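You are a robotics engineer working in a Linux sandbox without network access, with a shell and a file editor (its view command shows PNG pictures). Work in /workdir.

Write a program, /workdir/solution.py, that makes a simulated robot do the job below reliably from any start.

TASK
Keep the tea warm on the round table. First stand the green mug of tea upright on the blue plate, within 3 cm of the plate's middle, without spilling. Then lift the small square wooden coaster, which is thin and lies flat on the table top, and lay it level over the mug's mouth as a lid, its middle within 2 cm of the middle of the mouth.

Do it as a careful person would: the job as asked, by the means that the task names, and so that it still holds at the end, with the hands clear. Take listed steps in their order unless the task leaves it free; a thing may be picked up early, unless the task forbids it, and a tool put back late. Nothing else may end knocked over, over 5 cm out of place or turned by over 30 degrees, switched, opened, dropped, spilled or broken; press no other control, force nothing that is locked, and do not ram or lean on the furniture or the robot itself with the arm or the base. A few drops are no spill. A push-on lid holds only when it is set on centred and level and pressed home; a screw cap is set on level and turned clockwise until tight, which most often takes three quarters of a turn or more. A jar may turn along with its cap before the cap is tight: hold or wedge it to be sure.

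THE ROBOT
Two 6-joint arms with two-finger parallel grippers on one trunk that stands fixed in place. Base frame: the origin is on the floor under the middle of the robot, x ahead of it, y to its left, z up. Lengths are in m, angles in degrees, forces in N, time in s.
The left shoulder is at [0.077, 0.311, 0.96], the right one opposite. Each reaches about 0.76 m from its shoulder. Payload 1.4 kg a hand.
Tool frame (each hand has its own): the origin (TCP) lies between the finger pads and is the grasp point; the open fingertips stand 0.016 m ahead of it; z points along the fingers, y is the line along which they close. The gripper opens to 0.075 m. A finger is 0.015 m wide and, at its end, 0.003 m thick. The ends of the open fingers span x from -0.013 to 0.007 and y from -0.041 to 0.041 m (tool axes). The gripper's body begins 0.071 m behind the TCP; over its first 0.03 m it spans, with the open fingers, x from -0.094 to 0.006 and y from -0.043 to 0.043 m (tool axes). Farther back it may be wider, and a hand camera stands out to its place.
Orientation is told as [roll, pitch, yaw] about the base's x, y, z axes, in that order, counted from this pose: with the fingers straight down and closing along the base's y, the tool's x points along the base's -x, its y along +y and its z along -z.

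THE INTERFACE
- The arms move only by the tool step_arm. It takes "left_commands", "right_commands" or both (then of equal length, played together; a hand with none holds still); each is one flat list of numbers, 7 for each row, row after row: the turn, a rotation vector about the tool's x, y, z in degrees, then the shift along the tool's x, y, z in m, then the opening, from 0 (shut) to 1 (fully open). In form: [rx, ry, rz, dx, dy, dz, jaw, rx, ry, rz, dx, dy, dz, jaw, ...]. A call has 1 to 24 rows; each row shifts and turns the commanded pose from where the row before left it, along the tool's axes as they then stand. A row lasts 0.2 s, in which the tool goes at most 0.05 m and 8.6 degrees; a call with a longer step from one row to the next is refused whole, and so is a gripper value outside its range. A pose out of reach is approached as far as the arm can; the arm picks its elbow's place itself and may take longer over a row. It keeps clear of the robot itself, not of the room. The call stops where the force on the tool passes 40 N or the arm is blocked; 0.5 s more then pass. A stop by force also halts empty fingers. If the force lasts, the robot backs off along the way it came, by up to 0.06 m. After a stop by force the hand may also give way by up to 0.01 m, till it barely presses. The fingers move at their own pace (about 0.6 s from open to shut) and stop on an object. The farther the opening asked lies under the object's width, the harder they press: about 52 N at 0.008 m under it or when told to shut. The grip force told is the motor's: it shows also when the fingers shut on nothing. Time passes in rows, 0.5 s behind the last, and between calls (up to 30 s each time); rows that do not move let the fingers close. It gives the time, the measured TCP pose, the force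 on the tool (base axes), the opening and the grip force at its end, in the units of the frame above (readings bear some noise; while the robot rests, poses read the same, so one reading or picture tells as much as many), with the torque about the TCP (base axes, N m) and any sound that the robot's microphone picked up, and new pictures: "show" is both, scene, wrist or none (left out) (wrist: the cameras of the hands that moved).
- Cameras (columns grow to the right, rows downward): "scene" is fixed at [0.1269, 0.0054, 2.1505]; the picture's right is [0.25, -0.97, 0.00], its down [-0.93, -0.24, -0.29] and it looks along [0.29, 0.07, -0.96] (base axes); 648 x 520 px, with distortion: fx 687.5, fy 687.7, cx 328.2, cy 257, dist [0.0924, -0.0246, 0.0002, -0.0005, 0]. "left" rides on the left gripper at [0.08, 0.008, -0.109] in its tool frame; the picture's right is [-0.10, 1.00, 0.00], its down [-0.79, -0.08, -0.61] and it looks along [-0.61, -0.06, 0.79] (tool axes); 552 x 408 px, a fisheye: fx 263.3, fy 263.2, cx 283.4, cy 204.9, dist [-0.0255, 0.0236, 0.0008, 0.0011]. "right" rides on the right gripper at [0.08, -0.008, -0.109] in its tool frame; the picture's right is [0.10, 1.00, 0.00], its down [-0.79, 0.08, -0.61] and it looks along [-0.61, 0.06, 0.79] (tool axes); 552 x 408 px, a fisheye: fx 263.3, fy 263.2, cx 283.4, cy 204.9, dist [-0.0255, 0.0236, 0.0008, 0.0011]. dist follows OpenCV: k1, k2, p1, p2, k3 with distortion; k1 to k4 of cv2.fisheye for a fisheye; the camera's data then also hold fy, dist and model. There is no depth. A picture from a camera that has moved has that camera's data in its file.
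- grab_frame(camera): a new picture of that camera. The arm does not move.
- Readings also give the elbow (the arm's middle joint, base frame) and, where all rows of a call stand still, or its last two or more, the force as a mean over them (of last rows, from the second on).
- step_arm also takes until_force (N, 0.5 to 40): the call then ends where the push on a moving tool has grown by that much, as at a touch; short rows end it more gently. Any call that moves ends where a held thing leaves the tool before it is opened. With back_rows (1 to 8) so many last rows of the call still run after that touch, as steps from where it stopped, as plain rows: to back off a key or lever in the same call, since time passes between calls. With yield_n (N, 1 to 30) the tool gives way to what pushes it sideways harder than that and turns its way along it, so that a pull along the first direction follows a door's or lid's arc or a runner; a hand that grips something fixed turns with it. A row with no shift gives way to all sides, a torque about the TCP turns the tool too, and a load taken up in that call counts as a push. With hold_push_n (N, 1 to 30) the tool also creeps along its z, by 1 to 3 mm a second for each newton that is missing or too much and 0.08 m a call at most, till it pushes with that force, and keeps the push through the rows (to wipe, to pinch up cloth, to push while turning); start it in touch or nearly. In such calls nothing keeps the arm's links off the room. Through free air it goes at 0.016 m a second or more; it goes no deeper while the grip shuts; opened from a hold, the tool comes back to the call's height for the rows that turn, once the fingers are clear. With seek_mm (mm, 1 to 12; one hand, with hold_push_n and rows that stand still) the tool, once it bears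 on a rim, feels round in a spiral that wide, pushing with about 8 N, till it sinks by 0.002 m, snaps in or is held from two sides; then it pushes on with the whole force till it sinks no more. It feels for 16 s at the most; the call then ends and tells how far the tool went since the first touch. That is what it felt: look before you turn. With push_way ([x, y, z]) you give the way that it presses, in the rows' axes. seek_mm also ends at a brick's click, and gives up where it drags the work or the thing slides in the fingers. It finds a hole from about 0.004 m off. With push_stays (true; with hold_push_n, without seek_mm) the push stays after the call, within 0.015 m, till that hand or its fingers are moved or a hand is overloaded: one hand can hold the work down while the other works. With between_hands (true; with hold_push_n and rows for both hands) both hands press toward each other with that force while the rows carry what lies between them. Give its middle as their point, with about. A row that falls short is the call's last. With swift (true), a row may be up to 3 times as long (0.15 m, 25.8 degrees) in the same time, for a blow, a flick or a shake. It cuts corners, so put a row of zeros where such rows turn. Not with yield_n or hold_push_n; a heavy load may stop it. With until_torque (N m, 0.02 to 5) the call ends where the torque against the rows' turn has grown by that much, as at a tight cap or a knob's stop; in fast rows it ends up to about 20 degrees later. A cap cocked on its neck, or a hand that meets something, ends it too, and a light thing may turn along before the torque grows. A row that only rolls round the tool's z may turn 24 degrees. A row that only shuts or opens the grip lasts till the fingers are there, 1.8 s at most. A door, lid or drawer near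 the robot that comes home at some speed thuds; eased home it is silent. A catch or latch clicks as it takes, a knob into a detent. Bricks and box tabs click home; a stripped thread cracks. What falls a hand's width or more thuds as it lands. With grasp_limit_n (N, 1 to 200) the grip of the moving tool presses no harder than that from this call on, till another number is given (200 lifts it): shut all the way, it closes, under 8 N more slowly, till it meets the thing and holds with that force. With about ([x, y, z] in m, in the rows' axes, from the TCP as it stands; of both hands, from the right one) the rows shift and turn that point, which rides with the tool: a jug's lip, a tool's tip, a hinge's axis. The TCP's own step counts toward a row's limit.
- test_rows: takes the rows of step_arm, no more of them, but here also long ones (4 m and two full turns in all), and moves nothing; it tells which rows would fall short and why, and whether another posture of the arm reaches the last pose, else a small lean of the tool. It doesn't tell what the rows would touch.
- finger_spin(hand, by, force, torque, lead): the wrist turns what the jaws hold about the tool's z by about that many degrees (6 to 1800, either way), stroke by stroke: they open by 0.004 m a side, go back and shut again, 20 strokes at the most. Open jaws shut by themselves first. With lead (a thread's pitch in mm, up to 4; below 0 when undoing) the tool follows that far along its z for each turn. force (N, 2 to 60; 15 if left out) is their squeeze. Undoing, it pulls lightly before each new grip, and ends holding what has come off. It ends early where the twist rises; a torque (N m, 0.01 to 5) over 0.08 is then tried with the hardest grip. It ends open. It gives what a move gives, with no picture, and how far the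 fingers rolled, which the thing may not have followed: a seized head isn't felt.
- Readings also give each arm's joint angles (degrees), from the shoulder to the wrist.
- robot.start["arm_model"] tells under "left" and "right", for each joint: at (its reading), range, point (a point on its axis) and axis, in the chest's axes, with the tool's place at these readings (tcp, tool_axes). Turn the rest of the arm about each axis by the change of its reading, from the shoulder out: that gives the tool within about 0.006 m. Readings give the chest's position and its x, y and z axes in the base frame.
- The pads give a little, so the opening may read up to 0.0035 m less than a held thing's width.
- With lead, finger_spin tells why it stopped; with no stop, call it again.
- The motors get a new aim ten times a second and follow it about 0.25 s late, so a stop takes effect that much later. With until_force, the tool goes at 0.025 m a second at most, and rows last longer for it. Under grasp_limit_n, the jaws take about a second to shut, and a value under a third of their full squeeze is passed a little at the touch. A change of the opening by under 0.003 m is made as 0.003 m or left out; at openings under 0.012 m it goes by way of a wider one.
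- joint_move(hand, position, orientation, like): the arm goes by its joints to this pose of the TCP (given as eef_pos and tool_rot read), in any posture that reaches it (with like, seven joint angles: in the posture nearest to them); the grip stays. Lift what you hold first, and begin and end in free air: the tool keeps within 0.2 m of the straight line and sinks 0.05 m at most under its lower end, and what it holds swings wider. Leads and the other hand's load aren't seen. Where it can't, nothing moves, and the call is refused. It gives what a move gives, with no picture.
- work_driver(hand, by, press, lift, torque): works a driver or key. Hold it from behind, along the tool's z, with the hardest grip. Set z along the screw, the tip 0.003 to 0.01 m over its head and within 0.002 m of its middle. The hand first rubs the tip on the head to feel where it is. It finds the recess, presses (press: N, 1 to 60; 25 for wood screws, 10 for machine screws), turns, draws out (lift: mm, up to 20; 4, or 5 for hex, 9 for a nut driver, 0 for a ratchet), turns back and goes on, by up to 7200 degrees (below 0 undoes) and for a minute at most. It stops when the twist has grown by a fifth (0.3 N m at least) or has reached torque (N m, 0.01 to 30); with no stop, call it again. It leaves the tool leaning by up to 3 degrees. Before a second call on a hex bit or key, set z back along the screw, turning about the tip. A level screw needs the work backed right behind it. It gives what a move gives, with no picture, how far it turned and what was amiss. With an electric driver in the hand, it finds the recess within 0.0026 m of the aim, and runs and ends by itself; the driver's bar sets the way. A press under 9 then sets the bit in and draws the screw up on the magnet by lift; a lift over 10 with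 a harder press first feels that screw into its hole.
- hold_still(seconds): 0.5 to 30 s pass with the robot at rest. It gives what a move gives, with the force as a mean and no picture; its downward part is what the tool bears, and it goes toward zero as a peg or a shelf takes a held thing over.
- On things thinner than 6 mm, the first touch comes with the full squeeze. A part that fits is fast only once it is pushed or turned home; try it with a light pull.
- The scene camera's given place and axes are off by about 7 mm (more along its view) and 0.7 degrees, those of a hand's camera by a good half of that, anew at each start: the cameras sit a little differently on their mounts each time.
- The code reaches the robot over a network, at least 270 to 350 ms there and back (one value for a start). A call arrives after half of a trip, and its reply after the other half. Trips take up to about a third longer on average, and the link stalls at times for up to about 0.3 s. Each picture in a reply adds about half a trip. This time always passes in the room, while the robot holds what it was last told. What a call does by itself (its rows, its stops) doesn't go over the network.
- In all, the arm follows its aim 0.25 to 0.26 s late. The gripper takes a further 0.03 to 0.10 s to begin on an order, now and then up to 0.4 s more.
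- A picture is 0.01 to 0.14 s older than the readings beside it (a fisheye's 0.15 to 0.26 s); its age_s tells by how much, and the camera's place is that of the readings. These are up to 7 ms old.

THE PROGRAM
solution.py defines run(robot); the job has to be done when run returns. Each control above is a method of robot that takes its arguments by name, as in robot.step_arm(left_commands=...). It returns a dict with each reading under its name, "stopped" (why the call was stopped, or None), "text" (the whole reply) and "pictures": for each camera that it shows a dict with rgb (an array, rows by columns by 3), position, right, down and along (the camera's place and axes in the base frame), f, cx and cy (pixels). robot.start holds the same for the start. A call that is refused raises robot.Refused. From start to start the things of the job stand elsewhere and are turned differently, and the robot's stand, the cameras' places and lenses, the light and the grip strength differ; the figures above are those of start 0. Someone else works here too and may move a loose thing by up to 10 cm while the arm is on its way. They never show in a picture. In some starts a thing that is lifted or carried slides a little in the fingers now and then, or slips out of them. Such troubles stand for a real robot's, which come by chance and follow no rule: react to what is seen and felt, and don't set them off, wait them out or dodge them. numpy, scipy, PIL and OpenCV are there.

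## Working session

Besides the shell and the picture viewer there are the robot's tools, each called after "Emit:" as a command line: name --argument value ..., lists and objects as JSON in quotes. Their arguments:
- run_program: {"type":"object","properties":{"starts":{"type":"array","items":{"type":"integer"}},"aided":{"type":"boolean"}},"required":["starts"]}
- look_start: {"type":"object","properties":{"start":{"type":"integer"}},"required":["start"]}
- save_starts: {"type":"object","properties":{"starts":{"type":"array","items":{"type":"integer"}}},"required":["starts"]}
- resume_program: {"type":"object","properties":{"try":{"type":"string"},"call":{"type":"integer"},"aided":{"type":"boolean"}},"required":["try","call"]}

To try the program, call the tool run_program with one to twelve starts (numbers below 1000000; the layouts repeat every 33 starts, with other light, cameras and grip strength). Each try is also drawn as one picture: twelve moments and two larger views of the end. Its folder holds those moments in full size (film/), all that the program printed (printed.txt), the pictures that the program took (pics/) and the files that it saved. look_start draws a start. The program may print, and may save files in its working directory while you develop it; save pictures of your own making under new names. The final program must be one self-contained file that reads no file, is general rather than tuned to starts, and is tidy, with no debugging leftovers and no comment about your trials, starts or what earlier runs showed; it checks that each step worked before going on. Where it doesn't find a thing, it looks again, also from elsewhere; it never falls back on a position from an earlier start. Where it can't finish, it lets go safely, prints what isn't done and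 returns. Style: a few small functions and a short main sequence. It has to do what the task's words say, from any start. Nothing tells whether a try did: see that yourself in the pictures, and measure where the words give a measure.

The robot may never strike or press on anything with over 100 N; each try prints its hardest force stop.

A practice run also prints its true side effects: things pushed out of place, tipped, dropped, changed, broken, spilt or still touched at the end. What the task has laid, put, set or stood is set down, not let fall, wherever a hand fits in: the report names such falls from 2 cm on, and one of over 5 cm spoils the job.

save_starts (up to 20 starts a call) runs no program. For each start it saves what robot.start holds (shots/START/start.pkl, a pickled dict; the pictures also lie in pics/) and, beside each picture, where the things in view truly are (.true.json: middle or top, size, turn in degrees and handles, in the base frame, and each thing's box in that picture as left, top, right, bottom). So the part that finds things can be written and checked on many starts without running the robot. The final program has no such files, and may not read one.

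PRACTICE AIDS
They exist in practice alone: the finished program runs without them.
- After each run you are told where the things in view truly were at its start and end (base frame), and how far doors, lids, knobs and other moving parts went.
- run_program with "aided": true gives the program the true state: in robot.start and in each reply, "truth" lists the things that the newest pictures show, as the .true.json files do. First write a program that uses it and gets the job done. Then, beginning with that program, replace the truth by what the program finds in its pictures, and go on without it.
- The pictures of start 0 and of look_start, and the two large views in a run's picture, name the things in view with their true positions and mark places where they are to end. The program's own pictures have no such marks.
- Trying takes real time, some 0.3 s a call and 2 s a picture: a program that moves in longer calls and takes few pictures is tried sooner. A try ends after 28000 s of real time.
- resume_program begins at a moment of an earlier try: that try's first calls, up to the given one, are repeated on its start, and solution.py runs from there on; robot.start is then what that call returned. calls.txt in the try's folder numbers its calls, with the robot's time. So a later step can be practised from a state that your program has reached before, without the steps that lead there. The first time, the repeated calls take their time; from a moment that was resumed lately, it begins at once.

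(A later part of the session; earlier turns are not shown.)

```bash
cd /workdir && ls -la . src dev runs && cat src/a_head.py && cat src/b_vision.py
```

```text
.:
total 40
drwxr-xr-x  8 agent agent 4096 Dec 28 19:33 .
drwxr-xr-x 22 root  root  4096 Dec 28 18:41 ..
drwxr-xr-x  2 agent agent 4096 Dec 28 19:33 dev
drwxr-xr-x  2 agent agent 4096 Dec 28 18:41 pics
drwxr-xr-x  4 agent agent 4096 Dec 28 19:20 runs
drwxr-xr-x 35 agent agent 4096 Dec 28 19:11 shots
-rw-r--r--  1 agent agent 6676 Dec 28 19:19 solution.py
drwxr-xr-x  2 agent agent 4096 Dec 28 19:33 src
drwxr-xr-x  3 agent agent 4096 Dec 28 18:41 start0

dev:
total 98444
drwxr-xr-x 2 agent agent     4096 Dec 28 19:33 .
drwxr-xr-x 8 agent agent     4096 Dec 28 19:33 ..
-rw-r--r-- 1 agent agent  2091260 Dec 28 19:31 a.png
-rw-r--r-- 1 agent agent     4254 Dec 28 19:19 base.py
-rw-r--r-- 1 agent agent     1892 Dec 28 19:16 e1.py
-rw-r--r-- 1 agent agent     2422 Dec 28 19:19 e2.py
-rw-r--r-- 1 agent agent     1285 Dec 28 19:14 geo.py
-rw-r--r-- 1 agent agent 89187242 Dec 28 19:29 ims.pkl
-rw-r--r-- 1 agent agent     2479 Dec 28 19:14 kin.py
-rw-r--r-- 1 agent agent  3428349 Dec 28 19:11 s0.png
-rw-r--r-- 1 agent agent  3443752 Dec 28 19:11 s1.png
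-rw-r--r-- 1 agent agent  2561474 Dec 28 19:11 s2.png
-rw-r--r-- 1 agent agent      626 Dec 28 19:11 sheet.py
-rw-r--r-- 1 agent agent      422 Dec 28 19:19 show.py
-rw-r--r-- 1 agent agent     1487 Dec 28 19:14 t1.py
-rw-r--r-- 1 agent agent      852 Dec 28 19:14 t2.py
-rw-r--r-- 1 agent agent     1077 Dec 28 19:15 t3.py
-rw-r--r-- 1 agent agent      526 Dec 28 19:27 t4.py
-rw-r--r-- 1 agent agent     1464 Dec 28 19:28 t5.py
-rw-r--r-- 1 agent agent     2358 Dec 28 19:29 t6.py
-rw-r--r-- 1 agent agent      978 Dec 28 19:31 t7.py
-rw-r--r-- 1 agent agent     1210 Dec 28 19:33 t8.py
-rw-r--r-- 1 agent agent     1706 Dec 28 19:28 tab.pkl
-rw-r--r-- 1 agent agent     6193 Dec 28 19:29 vis.py

runs:
total 16
drwxr-xr-x 4 agent agent 4096 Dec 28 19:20 .
drwxr-xr-x 8 agent agent 4096 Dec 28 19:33 ..
drwxr-xr-x 4 agent agent 4096 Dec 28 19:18 003_start2
drwxr-xr-x 4 agent agent 4096 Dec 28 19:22 004_start2

src:
total 24
drwxr-xr-x 2 agent agent  4096 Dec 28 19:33 .
drwxr-xr-x 8 agent agent  4096 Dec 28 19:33 ..
-rw-r--r-- 1 agent agent  1787 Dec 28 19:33 a_head.py
-rw-r--r-- 1 agent agent 10655 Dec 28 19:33 b_vision.py
"""Stand the mug of tea on the plate, then lay the coaster on it as a lid.

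Both things are wider than the gripper opens. The mug is pinched by its wall, above the tea.
The coaster is slid part way over the table's edge and pinched by its faces.
The arm's readings are only rough, so every approach is steered by fitting the outlines of
the things to the pictures. A pose is a pair (position, rotation matrix); units are m and rad.
"""
import cv2
import numpy as np
from scipy.spatial.transform import Rotation

UP = np.array([0.0, 0.0, 1.0])
DEG = np.pi / 180

TABLE_TOP, TABLE_RADIUS, TABLE_SLAB, INLAY_RADIUS, TRAY_RADIUS = 0.78, 0.589, 0.03, 0.502, 0.21
PLATE_RADIUS, PLATE_RIM, PLATE_FLOOR = 0.0997, 0.0195, 0.006
MUG_RADIUS, MUG_FOOT, MOUTH_RADIUS, MUG_HEIGHT, MUG_WEIGHT = 0.04, 0.038, 0.036, 0.092, 3.6
COASTER_HALF, COASTER_THICK = 0.0475, 0.0055


class Setback(Exception):
    """A step did not work out; the hands withdraw and the job goes on from a new look."""


def turn(vector):
    return Rotation.from_rotvec(vector).as_matrix()


def turn_between(before, after):
    return Rotation.from_matrix(after @ before.T).as_rotvec()


def level(angle):
    """Horizontal unit vectors at these compass angles."""
    return np.stack([np.cos(angle), np.sin(angle), np.zeros_like(angle)], -1)


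def bearing(vector):
    return np.arctan2(vector[..., 1], vector[..., 0])


def span(vector):
    """Horizontal length."""
    return np.hypot(vector[..., 0], vector[..., 1])


def ramp(value, zero, one):
    return np.clip((value - zero) / (one - zero), 0, 1)


def compose(outer, inner):
    return outer[0] + outer[1] @ inner[0], outer[1] @ inner[1]


def inverse(pose):
    return -pose[1].T @ pose[0], pose[1].T


def shifted(pose, shift):
    return pose[0] + shift, pose[1]


# ---------------------------------------------------------------- seeing

class View:
    """A picture with its lens, its camera's pose, and how well each pixel's colour suits each thing."""

    def __init__(self, picture):
        self.lens = picture
        u, _, v = np.linalg.svd(np.array([picture['right'], picture['down'], picture['along']], float).T)
        self.pose = np.array(picture['position'], float), u @ v
        self.rgb = cv2.GaussianBlur(np.float32(picture['rgb']), (0, 0), 0.6)
        self.clear = cv2.erode(np.float32(self.rgb.sum(-1) > 12), np.ones((3, 3)), borderValue=0)
        r, g, b = self.rgb.transpose(2, 0, 1) / (self.rgb.sum(-1) + 30)
        yellow = self.rgb[..., 1] - self.rgb[..., 2]
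        yellow = yellow / max(np.percentile(yellow, 93), 20)
        self.colour = {
            'table': ramp(r - b, 0.04, 0.16),
            'plate': ramp(b - np.maximum(r, g), 0.04, 0.14),
            'mug': ramp(g - np.maximum(r, b), -0.02, 0.05) * ramp(g - b, 0.03, 0.09),
            'coaster': ramp(r - g, 0.02, 0.06) * ramp(g - b, 0, 0.04) * ramp(yellow + 3 * (g - b), 1.45, 0.85),
            'fingers': ramp(r - b, 0.16, 0.06) * ramp(self.rgb.max(-1), 150, 110)}

    def pixels(self, points):
        lens, d = self.lens, self.lens['dist']
        x, y, z = np.moveaxis((points - self.pose[0]) @ self.pose[1], -1, 0)
        if lens['model'] == 'fisheye':
            r = np.hypot(x, y) + 1e-12
            angle = np.arctan2(r, z)
            scale = angle * np.polyval([*d[3::-1], 1], angle ** 2) / r
            x, y = x * scale, y * scale
        else:
            x, y = x / z, y / z
            r2 = np.minimum(x * x + y * y, 1.5)
            scale = np.polyval([d[4], d[1], d[0], 1], r2)
            x, y = (x * scale + 2 * d[2] * x * y + d[3] * (r2 + 2 * x * x),
                    y * scale + 2 * d[3] * x * y + d[2] * (r2 + 2 * y * y))
        return np.stack([lens['f'] * x + lens['cx'], lens['fy'] * y + lens['cy']], -1)

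    def blank(self, corners):
        """Leave out the part of the picture that a convex body covers."""
        between = corners[:, None, None] + np.linspace(0, 1, 5)[:, None] * (corners - corners[:, None])[:, :, None]
        hull = cv2.convexHull(np.int32(self.pixels(between.reshape(-1, 3))))
        cv2.fillConvexPoly(self.clear, hull, 0)
        cv2.polylines(self.clear, [hull], True, 0, 7)


def sample(image, pixels):
    return cv2.remap(image, np.float32(pixels), None, cv2.INTER_LINEAR)


def circle(radius, count):
    return radius * level(np.arange(count) * 2 * np.pi / count)


def hoop(radius, height, count):
    """Points round a circle and the steps from one to the next, anticlockwise."""
    points = circle(radius, count)
    return points + UP * height, np.cross(UP, points) * 2 * np.pi / count


def silhouette(foot, head, eye, cuts=1):
    """Outline of the convex body between two level polygons, as seen from eye."""
    side = np.roll(foot, -1, 0) - foot
    facing = np.einsum('ij,ij->i', np.cross(side, head - foot), eye - foot) > 0
    points, steps = [], []
    for corners, face_seen in ((head, eye[2] > head[0, 2]), (foot, eye[2] < foot[0, 2])):
        step = (np.roll(corners, -1, 0) - corners) / cuts
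        sense = np.where(facing != (corners is head), 1, -1)[:, None]
        for k in range(cuts):
            points.append((corners + step * (k + 0.5))[facing != face_seen])
            steps.append((step * sense)[facing != face_seen])
    for i in np.flatnonzero(facing != np.roll(facing, 1)):
        count = int(np.linalg.norm(head[i] - foot[i]) / 0.005) + 1
        step = (head[i] - foot[i]) / count
        points.append(foot[i] + step * (np.arange(count)[:, None] + 0.5))
        steps.append(np.tile(-step if facing[i] else step, (count, 1)))
    return np.vstack(points), np.vstack(steps)


def outlines(name, eye):
    """The lines of a thing that show from eye, in its own frame: (kind, points, steps)."""
    if name == 'table':
        rim = circle(TABLE_RADIUS, 480)
        return [('edge', *silhouette(rim - UP * TABLE_SLAB, rim - UP * 0.001, eye)),
                ('stripe', *hoop(INLAY_RADIUS, 0, 480))]
    if name == 'plate':
        return [('edge', *hoop(PLATE_RADIUS, PLATE_RIM, 100))] if eye[2] > PLATE_RIM + 0.015 else []
    if name == 'mug':
        mouth, steps = hoop(MOUTH_RADIUS, MUG_HEIGHT, 48)
        body = silhouette(circle(MUG_FOOT, 64) + UP * 0.002, circle(MUG_RADIUS, 64) + UP * (MUG_HEIGHT - 0.001), eye)
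        return [('edge', mouth, -steps)] * int(eye[2] > MUG_HEIGHT + 0.02) + [('edge', *body)] * int(eye[2] < 0.5)
    if name == 'coaster':
        square = COASTER_HALF * np.array([[1, 1, 0], [-1, 1, 0], [-1, -1, 0], [1, -1, 0]])
        return [('edge', *silhouette(square, square + UP * COASTER_THICK, eye, 20))]
    return [('edge', *finger_outline(sign)) for sign in (1, -1)]


def nearest_edges(view, name, kind, pixels, normals, reach):
    """For each outline point: how far along its normal the picture has that line, and how surely."""
    offsets = np.arange(-reach - 3, reach + 3.1, 0.5)
    track = pixels[:, None] + normals[:, None] * offsets[:, None]
    rgb, own, clear = (sample(image, track) for image in (view.rgb, view.colour[name], view.clear))

    def at(values, k):
        return values[:, 6 + k:len(offsets) - 6 + k]

    if kind == 'stripe':
        pale = rgb[..., 1] + rgb[..., 2]
        score = 1.5 * (at(pale, 0) - np.maximum(at(pale, -6), at(pale, 6))) * at(own, -6) * at(own, 6)
    else:
        score = np.linalg.norm(at(rgb, -2) - at(rgb, 2), axis=-1) * (at(own, -4) - at(own, 4))
    score = np.maximum(score, 0) * (at(clear, -5) * at(clear, 5) > 0.9)
    offsets = offsets[6:-6]
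    best = np.argmax(score * np.exp(-0.5 * (offsets / reach) ** 2), axis=1)
    inner = np.clip(best, 1, len(offsets) - 2)
    a, b, c = (score[np.arange(len(best)), inner + k] for k in (-1, 0, 1))
    found = offsets[inner] + 0.25 * np.clip((c - a) / np.maximum(2 * b - a - c, 1e-6), -2, 2)
    return found, ramp(b, 6, 20) * (best == inner)


def match(view, name, pose, reach):
    """Outline points of a thing, their pull on the picture (px per m), misses (px), weights and shares."""
    rows = [np.zeros((0, 9))]
    for kind, points, steps in outlines(name, pose[1].T @ (view.pose[0] - pose[0])):
        points, steps = pose[0] + points @ pose[1].T, steps @ pose[1].T
        pixels = view.pixels(points)
        along = (view.pixels(points + steps * 0.01) - pixels) * 100
        length = np.linalg.norm(along, axis=1) + 1e-9
        normals = along[:, ::-1] * [-1, 1] / length[:, None]
        pull = ((view.pixels(points + 1e-5 * np.eye(3)[:, None]) - pixels) * normals).sum(-1).T / 1e-5
        miss, sure = nearest_edges(view, name, kind, pixels, normals, reach)
        share = np.minimum(length / 4, 1) * (np.linalg.norm(points - view.pose[0], axis=1) > 0.04)
        rows.append(np.column_stack([points, pull, miss, sure * share, share]))
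    rows = np.vstack(rows)
    return rows[:, :3], rows[:, 3:6], rows[:, 6], rows[:, 7], rows[:, 8]


def nudged(pose, change, pivot):
    spin = turn(change[3:])
    return pivot + change[:3] + spin @ (pose[0] - pivot), spin @ pose[1]


def fit(view, poses, doubts, reaches, pivot=None):
    """Move things and camera (which turns about pivot) until the outlines lie on the picture's edges.

    doubts holds, for 'camera' and each thing to be used, how far its six coordinates may be off.
    Returns the things' new poses and, for each, how many outline points agree and what share that is.
    """
    names = [name for name in doubts if name != 'camera']
    poses = {name: poses[name] for name in names}
    doubt = np.concatenate([doubts[name] for name in ['camera'] + names])
    pivot = view.pose[0] if pivot is None else pivot
    moved = np.zeros(len(doubt))
    for reach in reaches:
        matches = [match(view, name, poses[name], reach) for name in names]
        blocks = []
        for i, (name, (points, pull, *_)) in enumerate(zip(names, matches), 1):
            block = np.zeros((len(points), len(doubt)))
            block[:, :6] = -np.hstack([pull, np.cross(points - pivot, pull)])
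            block[:, 6 * i:6 * i + 6] = np.hstack([pull, np.cross(points - poses[name][0], pull)])
            blocks.append(block * doubt)
        slope = np.vstack(blocks)
        miss, weight = (np.concatenate([m[k] for m in matches]) for k in (2, 3))
        step, blur = np.zeros(len(doubt)), max(reach / 4, 1)
        for scale in np.geomspace(reach, blur, 6):
            trust = weight / (1 + ((miss - slope @ step) / scale) ** 2) ** 2 / (2 * blur) ** 2
            step = np.linalg.solve((slope.T * trust) @ slope + np.eye(len(doubt)), slope.T @ (trust * miss) - moved)
        moved += step
        change = (step * doubt).reshape(-1, 6)
        view.pose, pivot = nudged(view.pose, change[0], pivot), pivot + change[0, :3]
        poses = {name: nudged(poses[name], c, poses[name][0]) for name, c in zip(names, change[1:])}
    support = {}
    for name, block, (_, _, miss, weight, share) in zip(names, blocks, matches):
        agree = weight[abs(miss - block @ step) < 1.5].sum()
        support[name] = agree, agree / max(share.sum(), 1)
    return poses, support


def doubt(across=0.0, up=0.0, tilt=0.0, twist=0.0):
    return np.array([across, across, up, tilt * DEG, tilt * DEG, twist * DEG])


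def search(view, name, height, allowed):
    """The pose, standing at this height, where the picture looks most like the thing."""
    cell = 0.0025
    places = np.dstack([*np.mgrid[0.15:1.4:cell, -0.75:0.75:cell], np.full((500, 600), height)])
    size, lift, band = {'table': (TABLE_RADIUS, 0, 0.02), 'plate': (PLATE_RADIUS, PLATE_RIM, 0.015),
                        'mug': (MOUTH_RADIUS, MUG_HEIGHT, -0.006), 'coaster': (COASTER_HALF, COASTER_THICK, 0.012)}[name]
    pixels = view.pixels(places + UP * lift)
    image = sample(view.colour[name] - 0.5, pixels)
    half = int((size + 0.04) / cell)
    grid = np.moveaxis(np.mgrid[-half:half + 1, -half:half + 1], 0, -1) * cell
    best = -np.inf, None
    for yaw in np.arange(0, 90, 6 if name == 'coaster' else 90) * DEG:
        spin = turn(UP * yaw)
        outside = ((abs(grid @ spin[:2, :2]).max(-1) if name == 'coaster' else span(grid)) - size) / band
        inner, outer = (outside > -1) & (outside <= 0), (outside > 0) & (outside < 1)
        score = cv2.filter2D(image, -1, inner / inner.sum() - outer / outer.sum(), borderType=cv2.BORDER_CONSTANT)
        score[~allowed(places)] = -1
        if score.max() > best[0]:
            best = score.max(), (places[np.unravel_index(score.argmax(), score.shape)], spin)
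    return best[1]
```

```bash
cd /workdir && cat dev/base.py dev/geo.py dev/sheet.py dev/show.py dev/t8.py dev/t6.py
```

```text
import numpy as np, cv2, pickle
from scipy.spatial.transform import Rotation as Rot
np.set_printoptions(precision=4,suppress=True,linewidth=200)
UP=np.array([0,0,1.])
DOWN=np.diag([-1.,1,-1])
def rot_of(rpy): return Rot.from_euler('xyz',rpy,degrees=True).as_matrix()@DOWN
LO=np.array([-148,-88,2,-88,2,-118.]); HI=np.array([173,118,175,88,178,118.])
def ik(side,p,R):
    sg=1 if side=='left' else -1
    w=p-0.1663*R[:,2]-0.044*R[:,0]-np.array([0.06,0.3*sg,0.96])
    az=np.arctan2(w[1],w[0]); e=np.array([np.cos(az),np.sin(az),0]); n=np.array([-np.sin(az),np.cos(az),0])
    z=R[:,2]; yaw=np.arcsin(np.clip(z@n,-1,1)); dip=np.arctan2(-z[2],z@e)
    r=np.hypot(w[0],w[1])-0.02-0.074*np.cos(dip); h=w[2]+0.074*np.sin(dip)
    L1,L2,off=0.264,np.hypot(0.245,0.06),np.arctan2(0.06,0.245)
    d=np.hypot(r,h); slack=L1+L2-d; d=min(d,L1+L2-1e-6)
    a1=np.arccos(np.clip((L1**2+d*d-L2**2)/(2*L1*d),-1,1)); a2=np.arccos(np.clip((L2**2+d*d-L1**2)/(2*L2*d),-1,1))
    ch=np.arctan2(h,r); up=ch+a1; fore=-(ch-a2)+off
    q2=np.pi/2-up; q3=fore+np.pi/2-q2; q4=dip-fore
    x0=-np.sin(dip)*e-np.cos(dip)*np.array([0,0,1]); y0=np.cross(z,x0)
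    roll=np.arctan2(R[:,0]@y0,R[:,0]@x0)
    return np.degrees([-sg*az,q2,q3,q4,np.pi/2+sg*yaw,-sg*roll]),slack
def fk(side,q):
    sg=1 if side=='left' else -1
    E=lambda a,d: Rot.from_euler(a,d,degrees=True).as_matrix()
    R=E('z',-sg*q[0]); p=np.array([0.06,0.3*sg,0.96])+R@[0.02,0,0]
    R=R@E('y',q[1]); p=p+R@[0,0,0.264]
    R=R@E('y',q[2]-90); p=p+R@[0.245,0,0.06]
    R=R@E('y',q[3]); p=p+R@[0.074,0,0]
    R=R@E('z',sg*(q[4]-90))@E('x',-sg*q[5])@E('y',90)
    return p+R@[0.044,0,0.1663],R
def margin(side,p,R):
    q,s=ik(side,p,R); return min((q-LO).min(),(HI-q).min()),s
def tool(head,dip,roll=0):
    h,d=np.radians([head,dip])
    z=np.array([np.cos(h)*np.cos(d),np.sin(h)*np.cos(d),-np.sin(d)])
    y=np.array([-np.sin(h),np.cos(h),0]); x=np.cross(y,z)
    return np.array([x,y,z]).T@Rot.from_euler('z',roll,degrees=True).as_matrix()
class Hand:
    log=[]
    def __init__(s,robot,side):
        s.robot,s.side,s.r=robot,side,robot.start; s.jaw=s.r[side+'_opening']/0.075; s.jaw=min(s.jaw,1); s.cp,s.cR=s.p,s.R
    @property
    def p(s): return np.array(s.r[s.side+'_eef_pos'])
    @property
    def R(s): return rot_of(s.r[s.side+'_tool_rot'])
    def play(s,poses,tag='',show='none',rest=0,**kw):
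        rows=[]; p,R=s.p,s.R; dp,dR=s.cp-s.p,s.cR@s.R.T
        for p,R in poses:
            p1,R1=p+dp,dR@R
            rows.append([*Rot.from_matrix(s.cR.T@R1).as_rotvec(degrees=True),*(s.cR.T@(p1-s.cp)),s.jaw]); s.cp,s.cR=p1,R1
        rows+=[[0]*6+[s.jaw]]*rest
        for k in range(0,len(rows),24):
            last=k+24>=len(rows)
            s.r=s.robot.step_arm(**{s.side+'_commands':[float(v) for r in rows[k:k+24] for v in r]},show=show if last else 'none',**kw)
            if s.r['stopped']: break
        print('%-10s'%tag,s.side[0],'t=%.1f'%s.r['time'],'p',s.p,'err',((s.p-p)*1000).round(1),Rot.from_matrix(s.R@R.T).as_rotvec(degrees=True).round(1),'lag',((s.p-s.cp)*1000).round(1),'F',s.r[s.side+'_wrist_force'],'op',s.r[s.side+'_opening'],s.r[s.side+'_grip_force'],s.r['stopped'] or '')
        Hand.log.append((tag,s.side,s.r)); return s.r
    def line(s,p,R=None,step=0.03,turn=7,**kw):
        R=s.R if R is None else R; v=Rot.from_matrix(R@s.R.T).as_rotvec()
        n=int(np.ceil(max(np.linalg.norm(p-s.p)/step,np.degrees(np.linalg.norm(v))/turn,1)))
        return s.play([(s.p+(p-s.p)*k/n,Rot.from_rotvec(v*k/n).as_matrix()@s.R) for k in range(1,n+1)],**kw)
    def swing(s,p,R,**kw):
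        q0,q1=ik(s.side,s.p,s.R)[0],ik(s.side,p,R)[0]
        for n in range(1,200):
            P=[(s.p,s.R)]+[fk(s.side,q0+(q1-q0)*k/n) for k in range(1,n+1)]
            if all(np.linalg.norm(a[0]-b[0])<0.04 and Rot.from_matrix(a[1].T@b[1]).magnitude()<0.14 for a,b in zip(P,P[1:])): break
        return s.play(P[1:],**kw)
    def push(s,d,**kw):
        return s.line(s.p+np.array(d),s.R,**kw)
    def reach(s,p,R,n=2,show='none',**kw):
        for k in range(n): s.line(p,R,show=show if k==n-1 else 'none',**kw)
    def grip(s,jaw,rest=4,**kw):
        s.jaw=jaw; return s.play([],rest=rest,**kw)
def dump():
    pickle.dump([(t,sd,dict(r)) for t,sd,r in Hand.log],open('log.pkl','wb'))
import numpy as np, cv2, pickle, json
from scipy.spatial.transform import Rotation as Rot
def cam_R(p): 
    R=np.array([p['right'],p['down'],p['along']],float).T
    u,_,v=np.linalg.svd(R); return u@v
def project(p,P,R=None,t=None):
    R=cam_R(p) if R is None else R; t=np.array(p['position']) if t is None else t
    q=(np.asarray(P,float)-t)@R
    d=p['dist']
    if p['model']=='fisheye':
        r=np.hypot(q[...,0],q[...,1])+1e-12; th=np.arctan2(r,q[...,2])
        s=th*(1+d[0]*th**2+d[1]*th**4+d[2]*th**6+d[3]*th**8)/r
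        x,y=q[...,0]*s,q[...,1]*s
    else:
        a,b=q[...,0]/q[...,2],q[...,1]/q[...,2]; r2=a*a+b*b
        k=1+d[0]*r2+d[1]*r2**2+d[4]*r2**3
        x=a*k+2*d[2]*a*b+d[3]*(r2+2*a*a); y=b*k+d[2]*(r2+2*b*b)+2*d[3]*a*b
    return np.stack([p['f']*x+p['cx'],p['fy']*y+p['cy']],-1)
def topview(p,z,x0=0.2,x1=1.1,y0=-0.7,y1=0.5,res=0.002):
    X,Y=np.meshgrid(np.arange(x1,x0,-res),np.arange(y1,y0,-res),indexing='ij')
    uv=project(p,np.stack([X,Y,np.full_like(X,z)],-1)).astype(np.float32)
    return cv2.remap(p['rgb'],uv[...,0],uv[...,1],cv2.INTER_LINEAR),X,Y
def load(i):
    d=pickle.load(open(f'/workdir/shots/{i}/start.pkl','rb'))
    t={x['name']:x for x in json.load(open(f'/workdir/shots/{i}/pics/000_scene.true.json'))['things']}
    return d,t
import sys,cv2,numpy as np
def sheet(files,out,cols=4,scale=0.75,labels=None):
    ims=[]
    for i,f in enumerate(files):
        im=cv2.imread(f) if isinstance(f,str) else f
        im=cv2.resize(im,None,fx=scale,fy=scale,interpolation=cv2.INTER_AREA)
        if labels: cv2.putText(im,str(labels[i]),(5,20),0,0.6,(0,255,255),2)
        ims.append(im)
    h=max(i.shape[0] for i in ims); w=max(i.shape[1] for i in ims)
    rows=(len(ims)+cols-1)//cols
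    S=np.zeros((rows*h,cols*w,3),np.uint8)
    for i,im in enumerate(ims):
        r,c=divmod(i,cols); S[r*h:r*h+im.shape[0],c*w:c*w+im.shape[1]]=im
    cv2.imwrite(out,S)
import sys; sys.path.insert(0,'/workdir/dev')
from sheet import *
import glob,os
run=sys.argv[1]; cols=int(os.environ.get('C',4)); sc=float(os.environ.get('S',0.8))
fs=[]
for a in sys.argv[2:]: fs+=sorted(glob.glob(f'{run}/pics/{a}.png'))
ims=[cv2.imread(f) for f in fs]
ims=[i if 'scene' in f else i[::-1,::-1].copy() for i,f in zip(ims,fs)]
sheet(ims,'/workdir/dev/a.png',cols,sc,[os.path.basename(f)[:-4] for f in fs])
import sys,time,pickle; sys.path.insert(0,'dev')
from geo import load
exec(open('src/a_head.py').read()+open('src/b_vision.py').read())
np.set_printoptions(precision=1,suppress=True,linewidth=200)
tab=pickle.load(open('dev/tab.pkl','rb'))
for i in range(33):
    d,T=load(i); v=View(d['pictures']['scene']); t0=time.time()
    P={'table':search(v,'table',TABLE_TOP,lambda p:p[...,0]>0.75)}
    P,S=fit(v,P,{'camera':doubt(0,0.01,0,0),'table':doubt(0.02)},[12,8,5,3])
    for n in ('plate','mug','coaster'):
        P[n]=search(v,n,TABLE_TOP,lambda p:(span(p-P['table'][0])<TABLE_RADIUS)&(span(p-P['table'][0])>TRAY_RADIUS))
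    P,S=fit(v,P,{'camera':doubt(0,0.01,0,0),'table':doubt(0.02),'plate':doubt(0.01),'mug':doubt(0.01),'coaster':doubt(0.01,0,0,5)},[6,4,3,3])
    tr={'table':tab[i],'plate':T['waffle plate']['top'][:2],'mug':np.array(T['green mug']['centre'][:2])+[0,0.018],'coaster':T['wooden coaster']['centre'][:2]}
    e={n:(P[n][0][:2]-tr[n])*1000 for n in P}
    print(i,e['plate'],*[e[n]-e['plate'] for n in ('table','mug','coaster')],'yaw %.1f'%((np.degrees(bearing(P['coaster'][1][:,0]))-T['wooden coaster']['yaw']+45)%90-45),' '.join('%d/%.2f'%s for s in S.values()),'%.1fs'%(time.time()-t0))
import sys,pickle,re; sys.path.insert(0,'dev')
from geo import load; from vis import *; from sheet import *
from base import ik,rot_of,fk
np.set_printoptions(precision=1,suppress=True,linewidth=200)
tab=pickle.load(open('dev/tab.pkl','rb'))
def analyse(run,ims=None,quiet=False):
    st=int(re.search(r'start(\d+)',run).group(1))%33; d,T=load(st); res=[]
    C=np.round((tab[st]-[0.011,0.027])/0.05)*0.05+[0.0108,0.027]
    last={'left':np.zeros(6),'right':np.zeros(6)}
    for tag,side,r in pickle.load(open(run+'/log.pkl','rb')):
        if r.get('pictures') and 'truth' in r: T.update({x['name']:x for x in r['truth']})
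        if side not in (r.get('pictures') or {}): continue
        v=View(r['pictures'][side]); p=np.array(r[side+'_eef_pos']); Rt=rot_of(r[side+'_tool_rot'])
        pl=T['waffle plate']['top']; m=T['green mug']; a=np.radians(m['yaw']); mg=np.array(m['centre'])-0.018*np.array([np.cos(a),np.sin(a),0]); mg[2]-=0.826; co=T['wooden coaster']
        def model(x):
            dR=Rot.from_rotvec(x[:3]).as_matrix(); R=dR@v.R; tt=p+x[3:6]+dR@(v.t-p)
            O={'table':outline('table',C,tt),'plate':outline('plate',pl,tt),'mouth':outline('mouth',mg,tt),'mug':outline('mug',mg,tt),
               'coaster':outline('coaster',[*co['centre'][:2],np.radians(co['yaw'])+x[6]],tt),'ring':outline('ring',C,tt)}
            return R,tt,{k:O[k] for k in use}
        best=None
        for x in (np.r_[last[side],0],np.zeros(7)):
            sig=[.06]*3+[.012]*3+[0.005]
            use=['table','plate','mug','coaster']; x,_,_=solve(v,model,x,sig,[40,30,20,12],np.zeros(7))
            use=['table','plate','mug','mouth','coaster','ring']; dr=[]; x,info,sd=solve(v,model,x,sig,[12,8,5,3,3],np.zeros(7),dr)
            sc=sum(info.values())-info['rms']
            if best is None or sc>best[0]: best=(sc,x,info,sd,dr)
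        sc,x,info,sd,dr=best; last[side]=x[:6]
        if ims is not None: ims.append(dr[0][::-1,::-1].copy())
        q=ik(side,p,Rt)[0]; q1=ik(side,p+x[3:6],Rot.from_rotvec(x[:3]).as_matrix()@Rt)[0]
        res.append((tag,side,r,x,sd,info))
        if not quiet: print('%-8s'%tag,side[0],'rot',np.degrees(x[:3]),'pos',x[3:6]*1000,'sd',sd[3:6]*1000,'dq',q1-q,list(info.values()))
    return res
if __name__=='__main__':
    ims=[]
    for run in sys.argv[1:]: analyse(run,ims)
    pickle.dump(ims,open('dev/ims.pkl','wb'))
```

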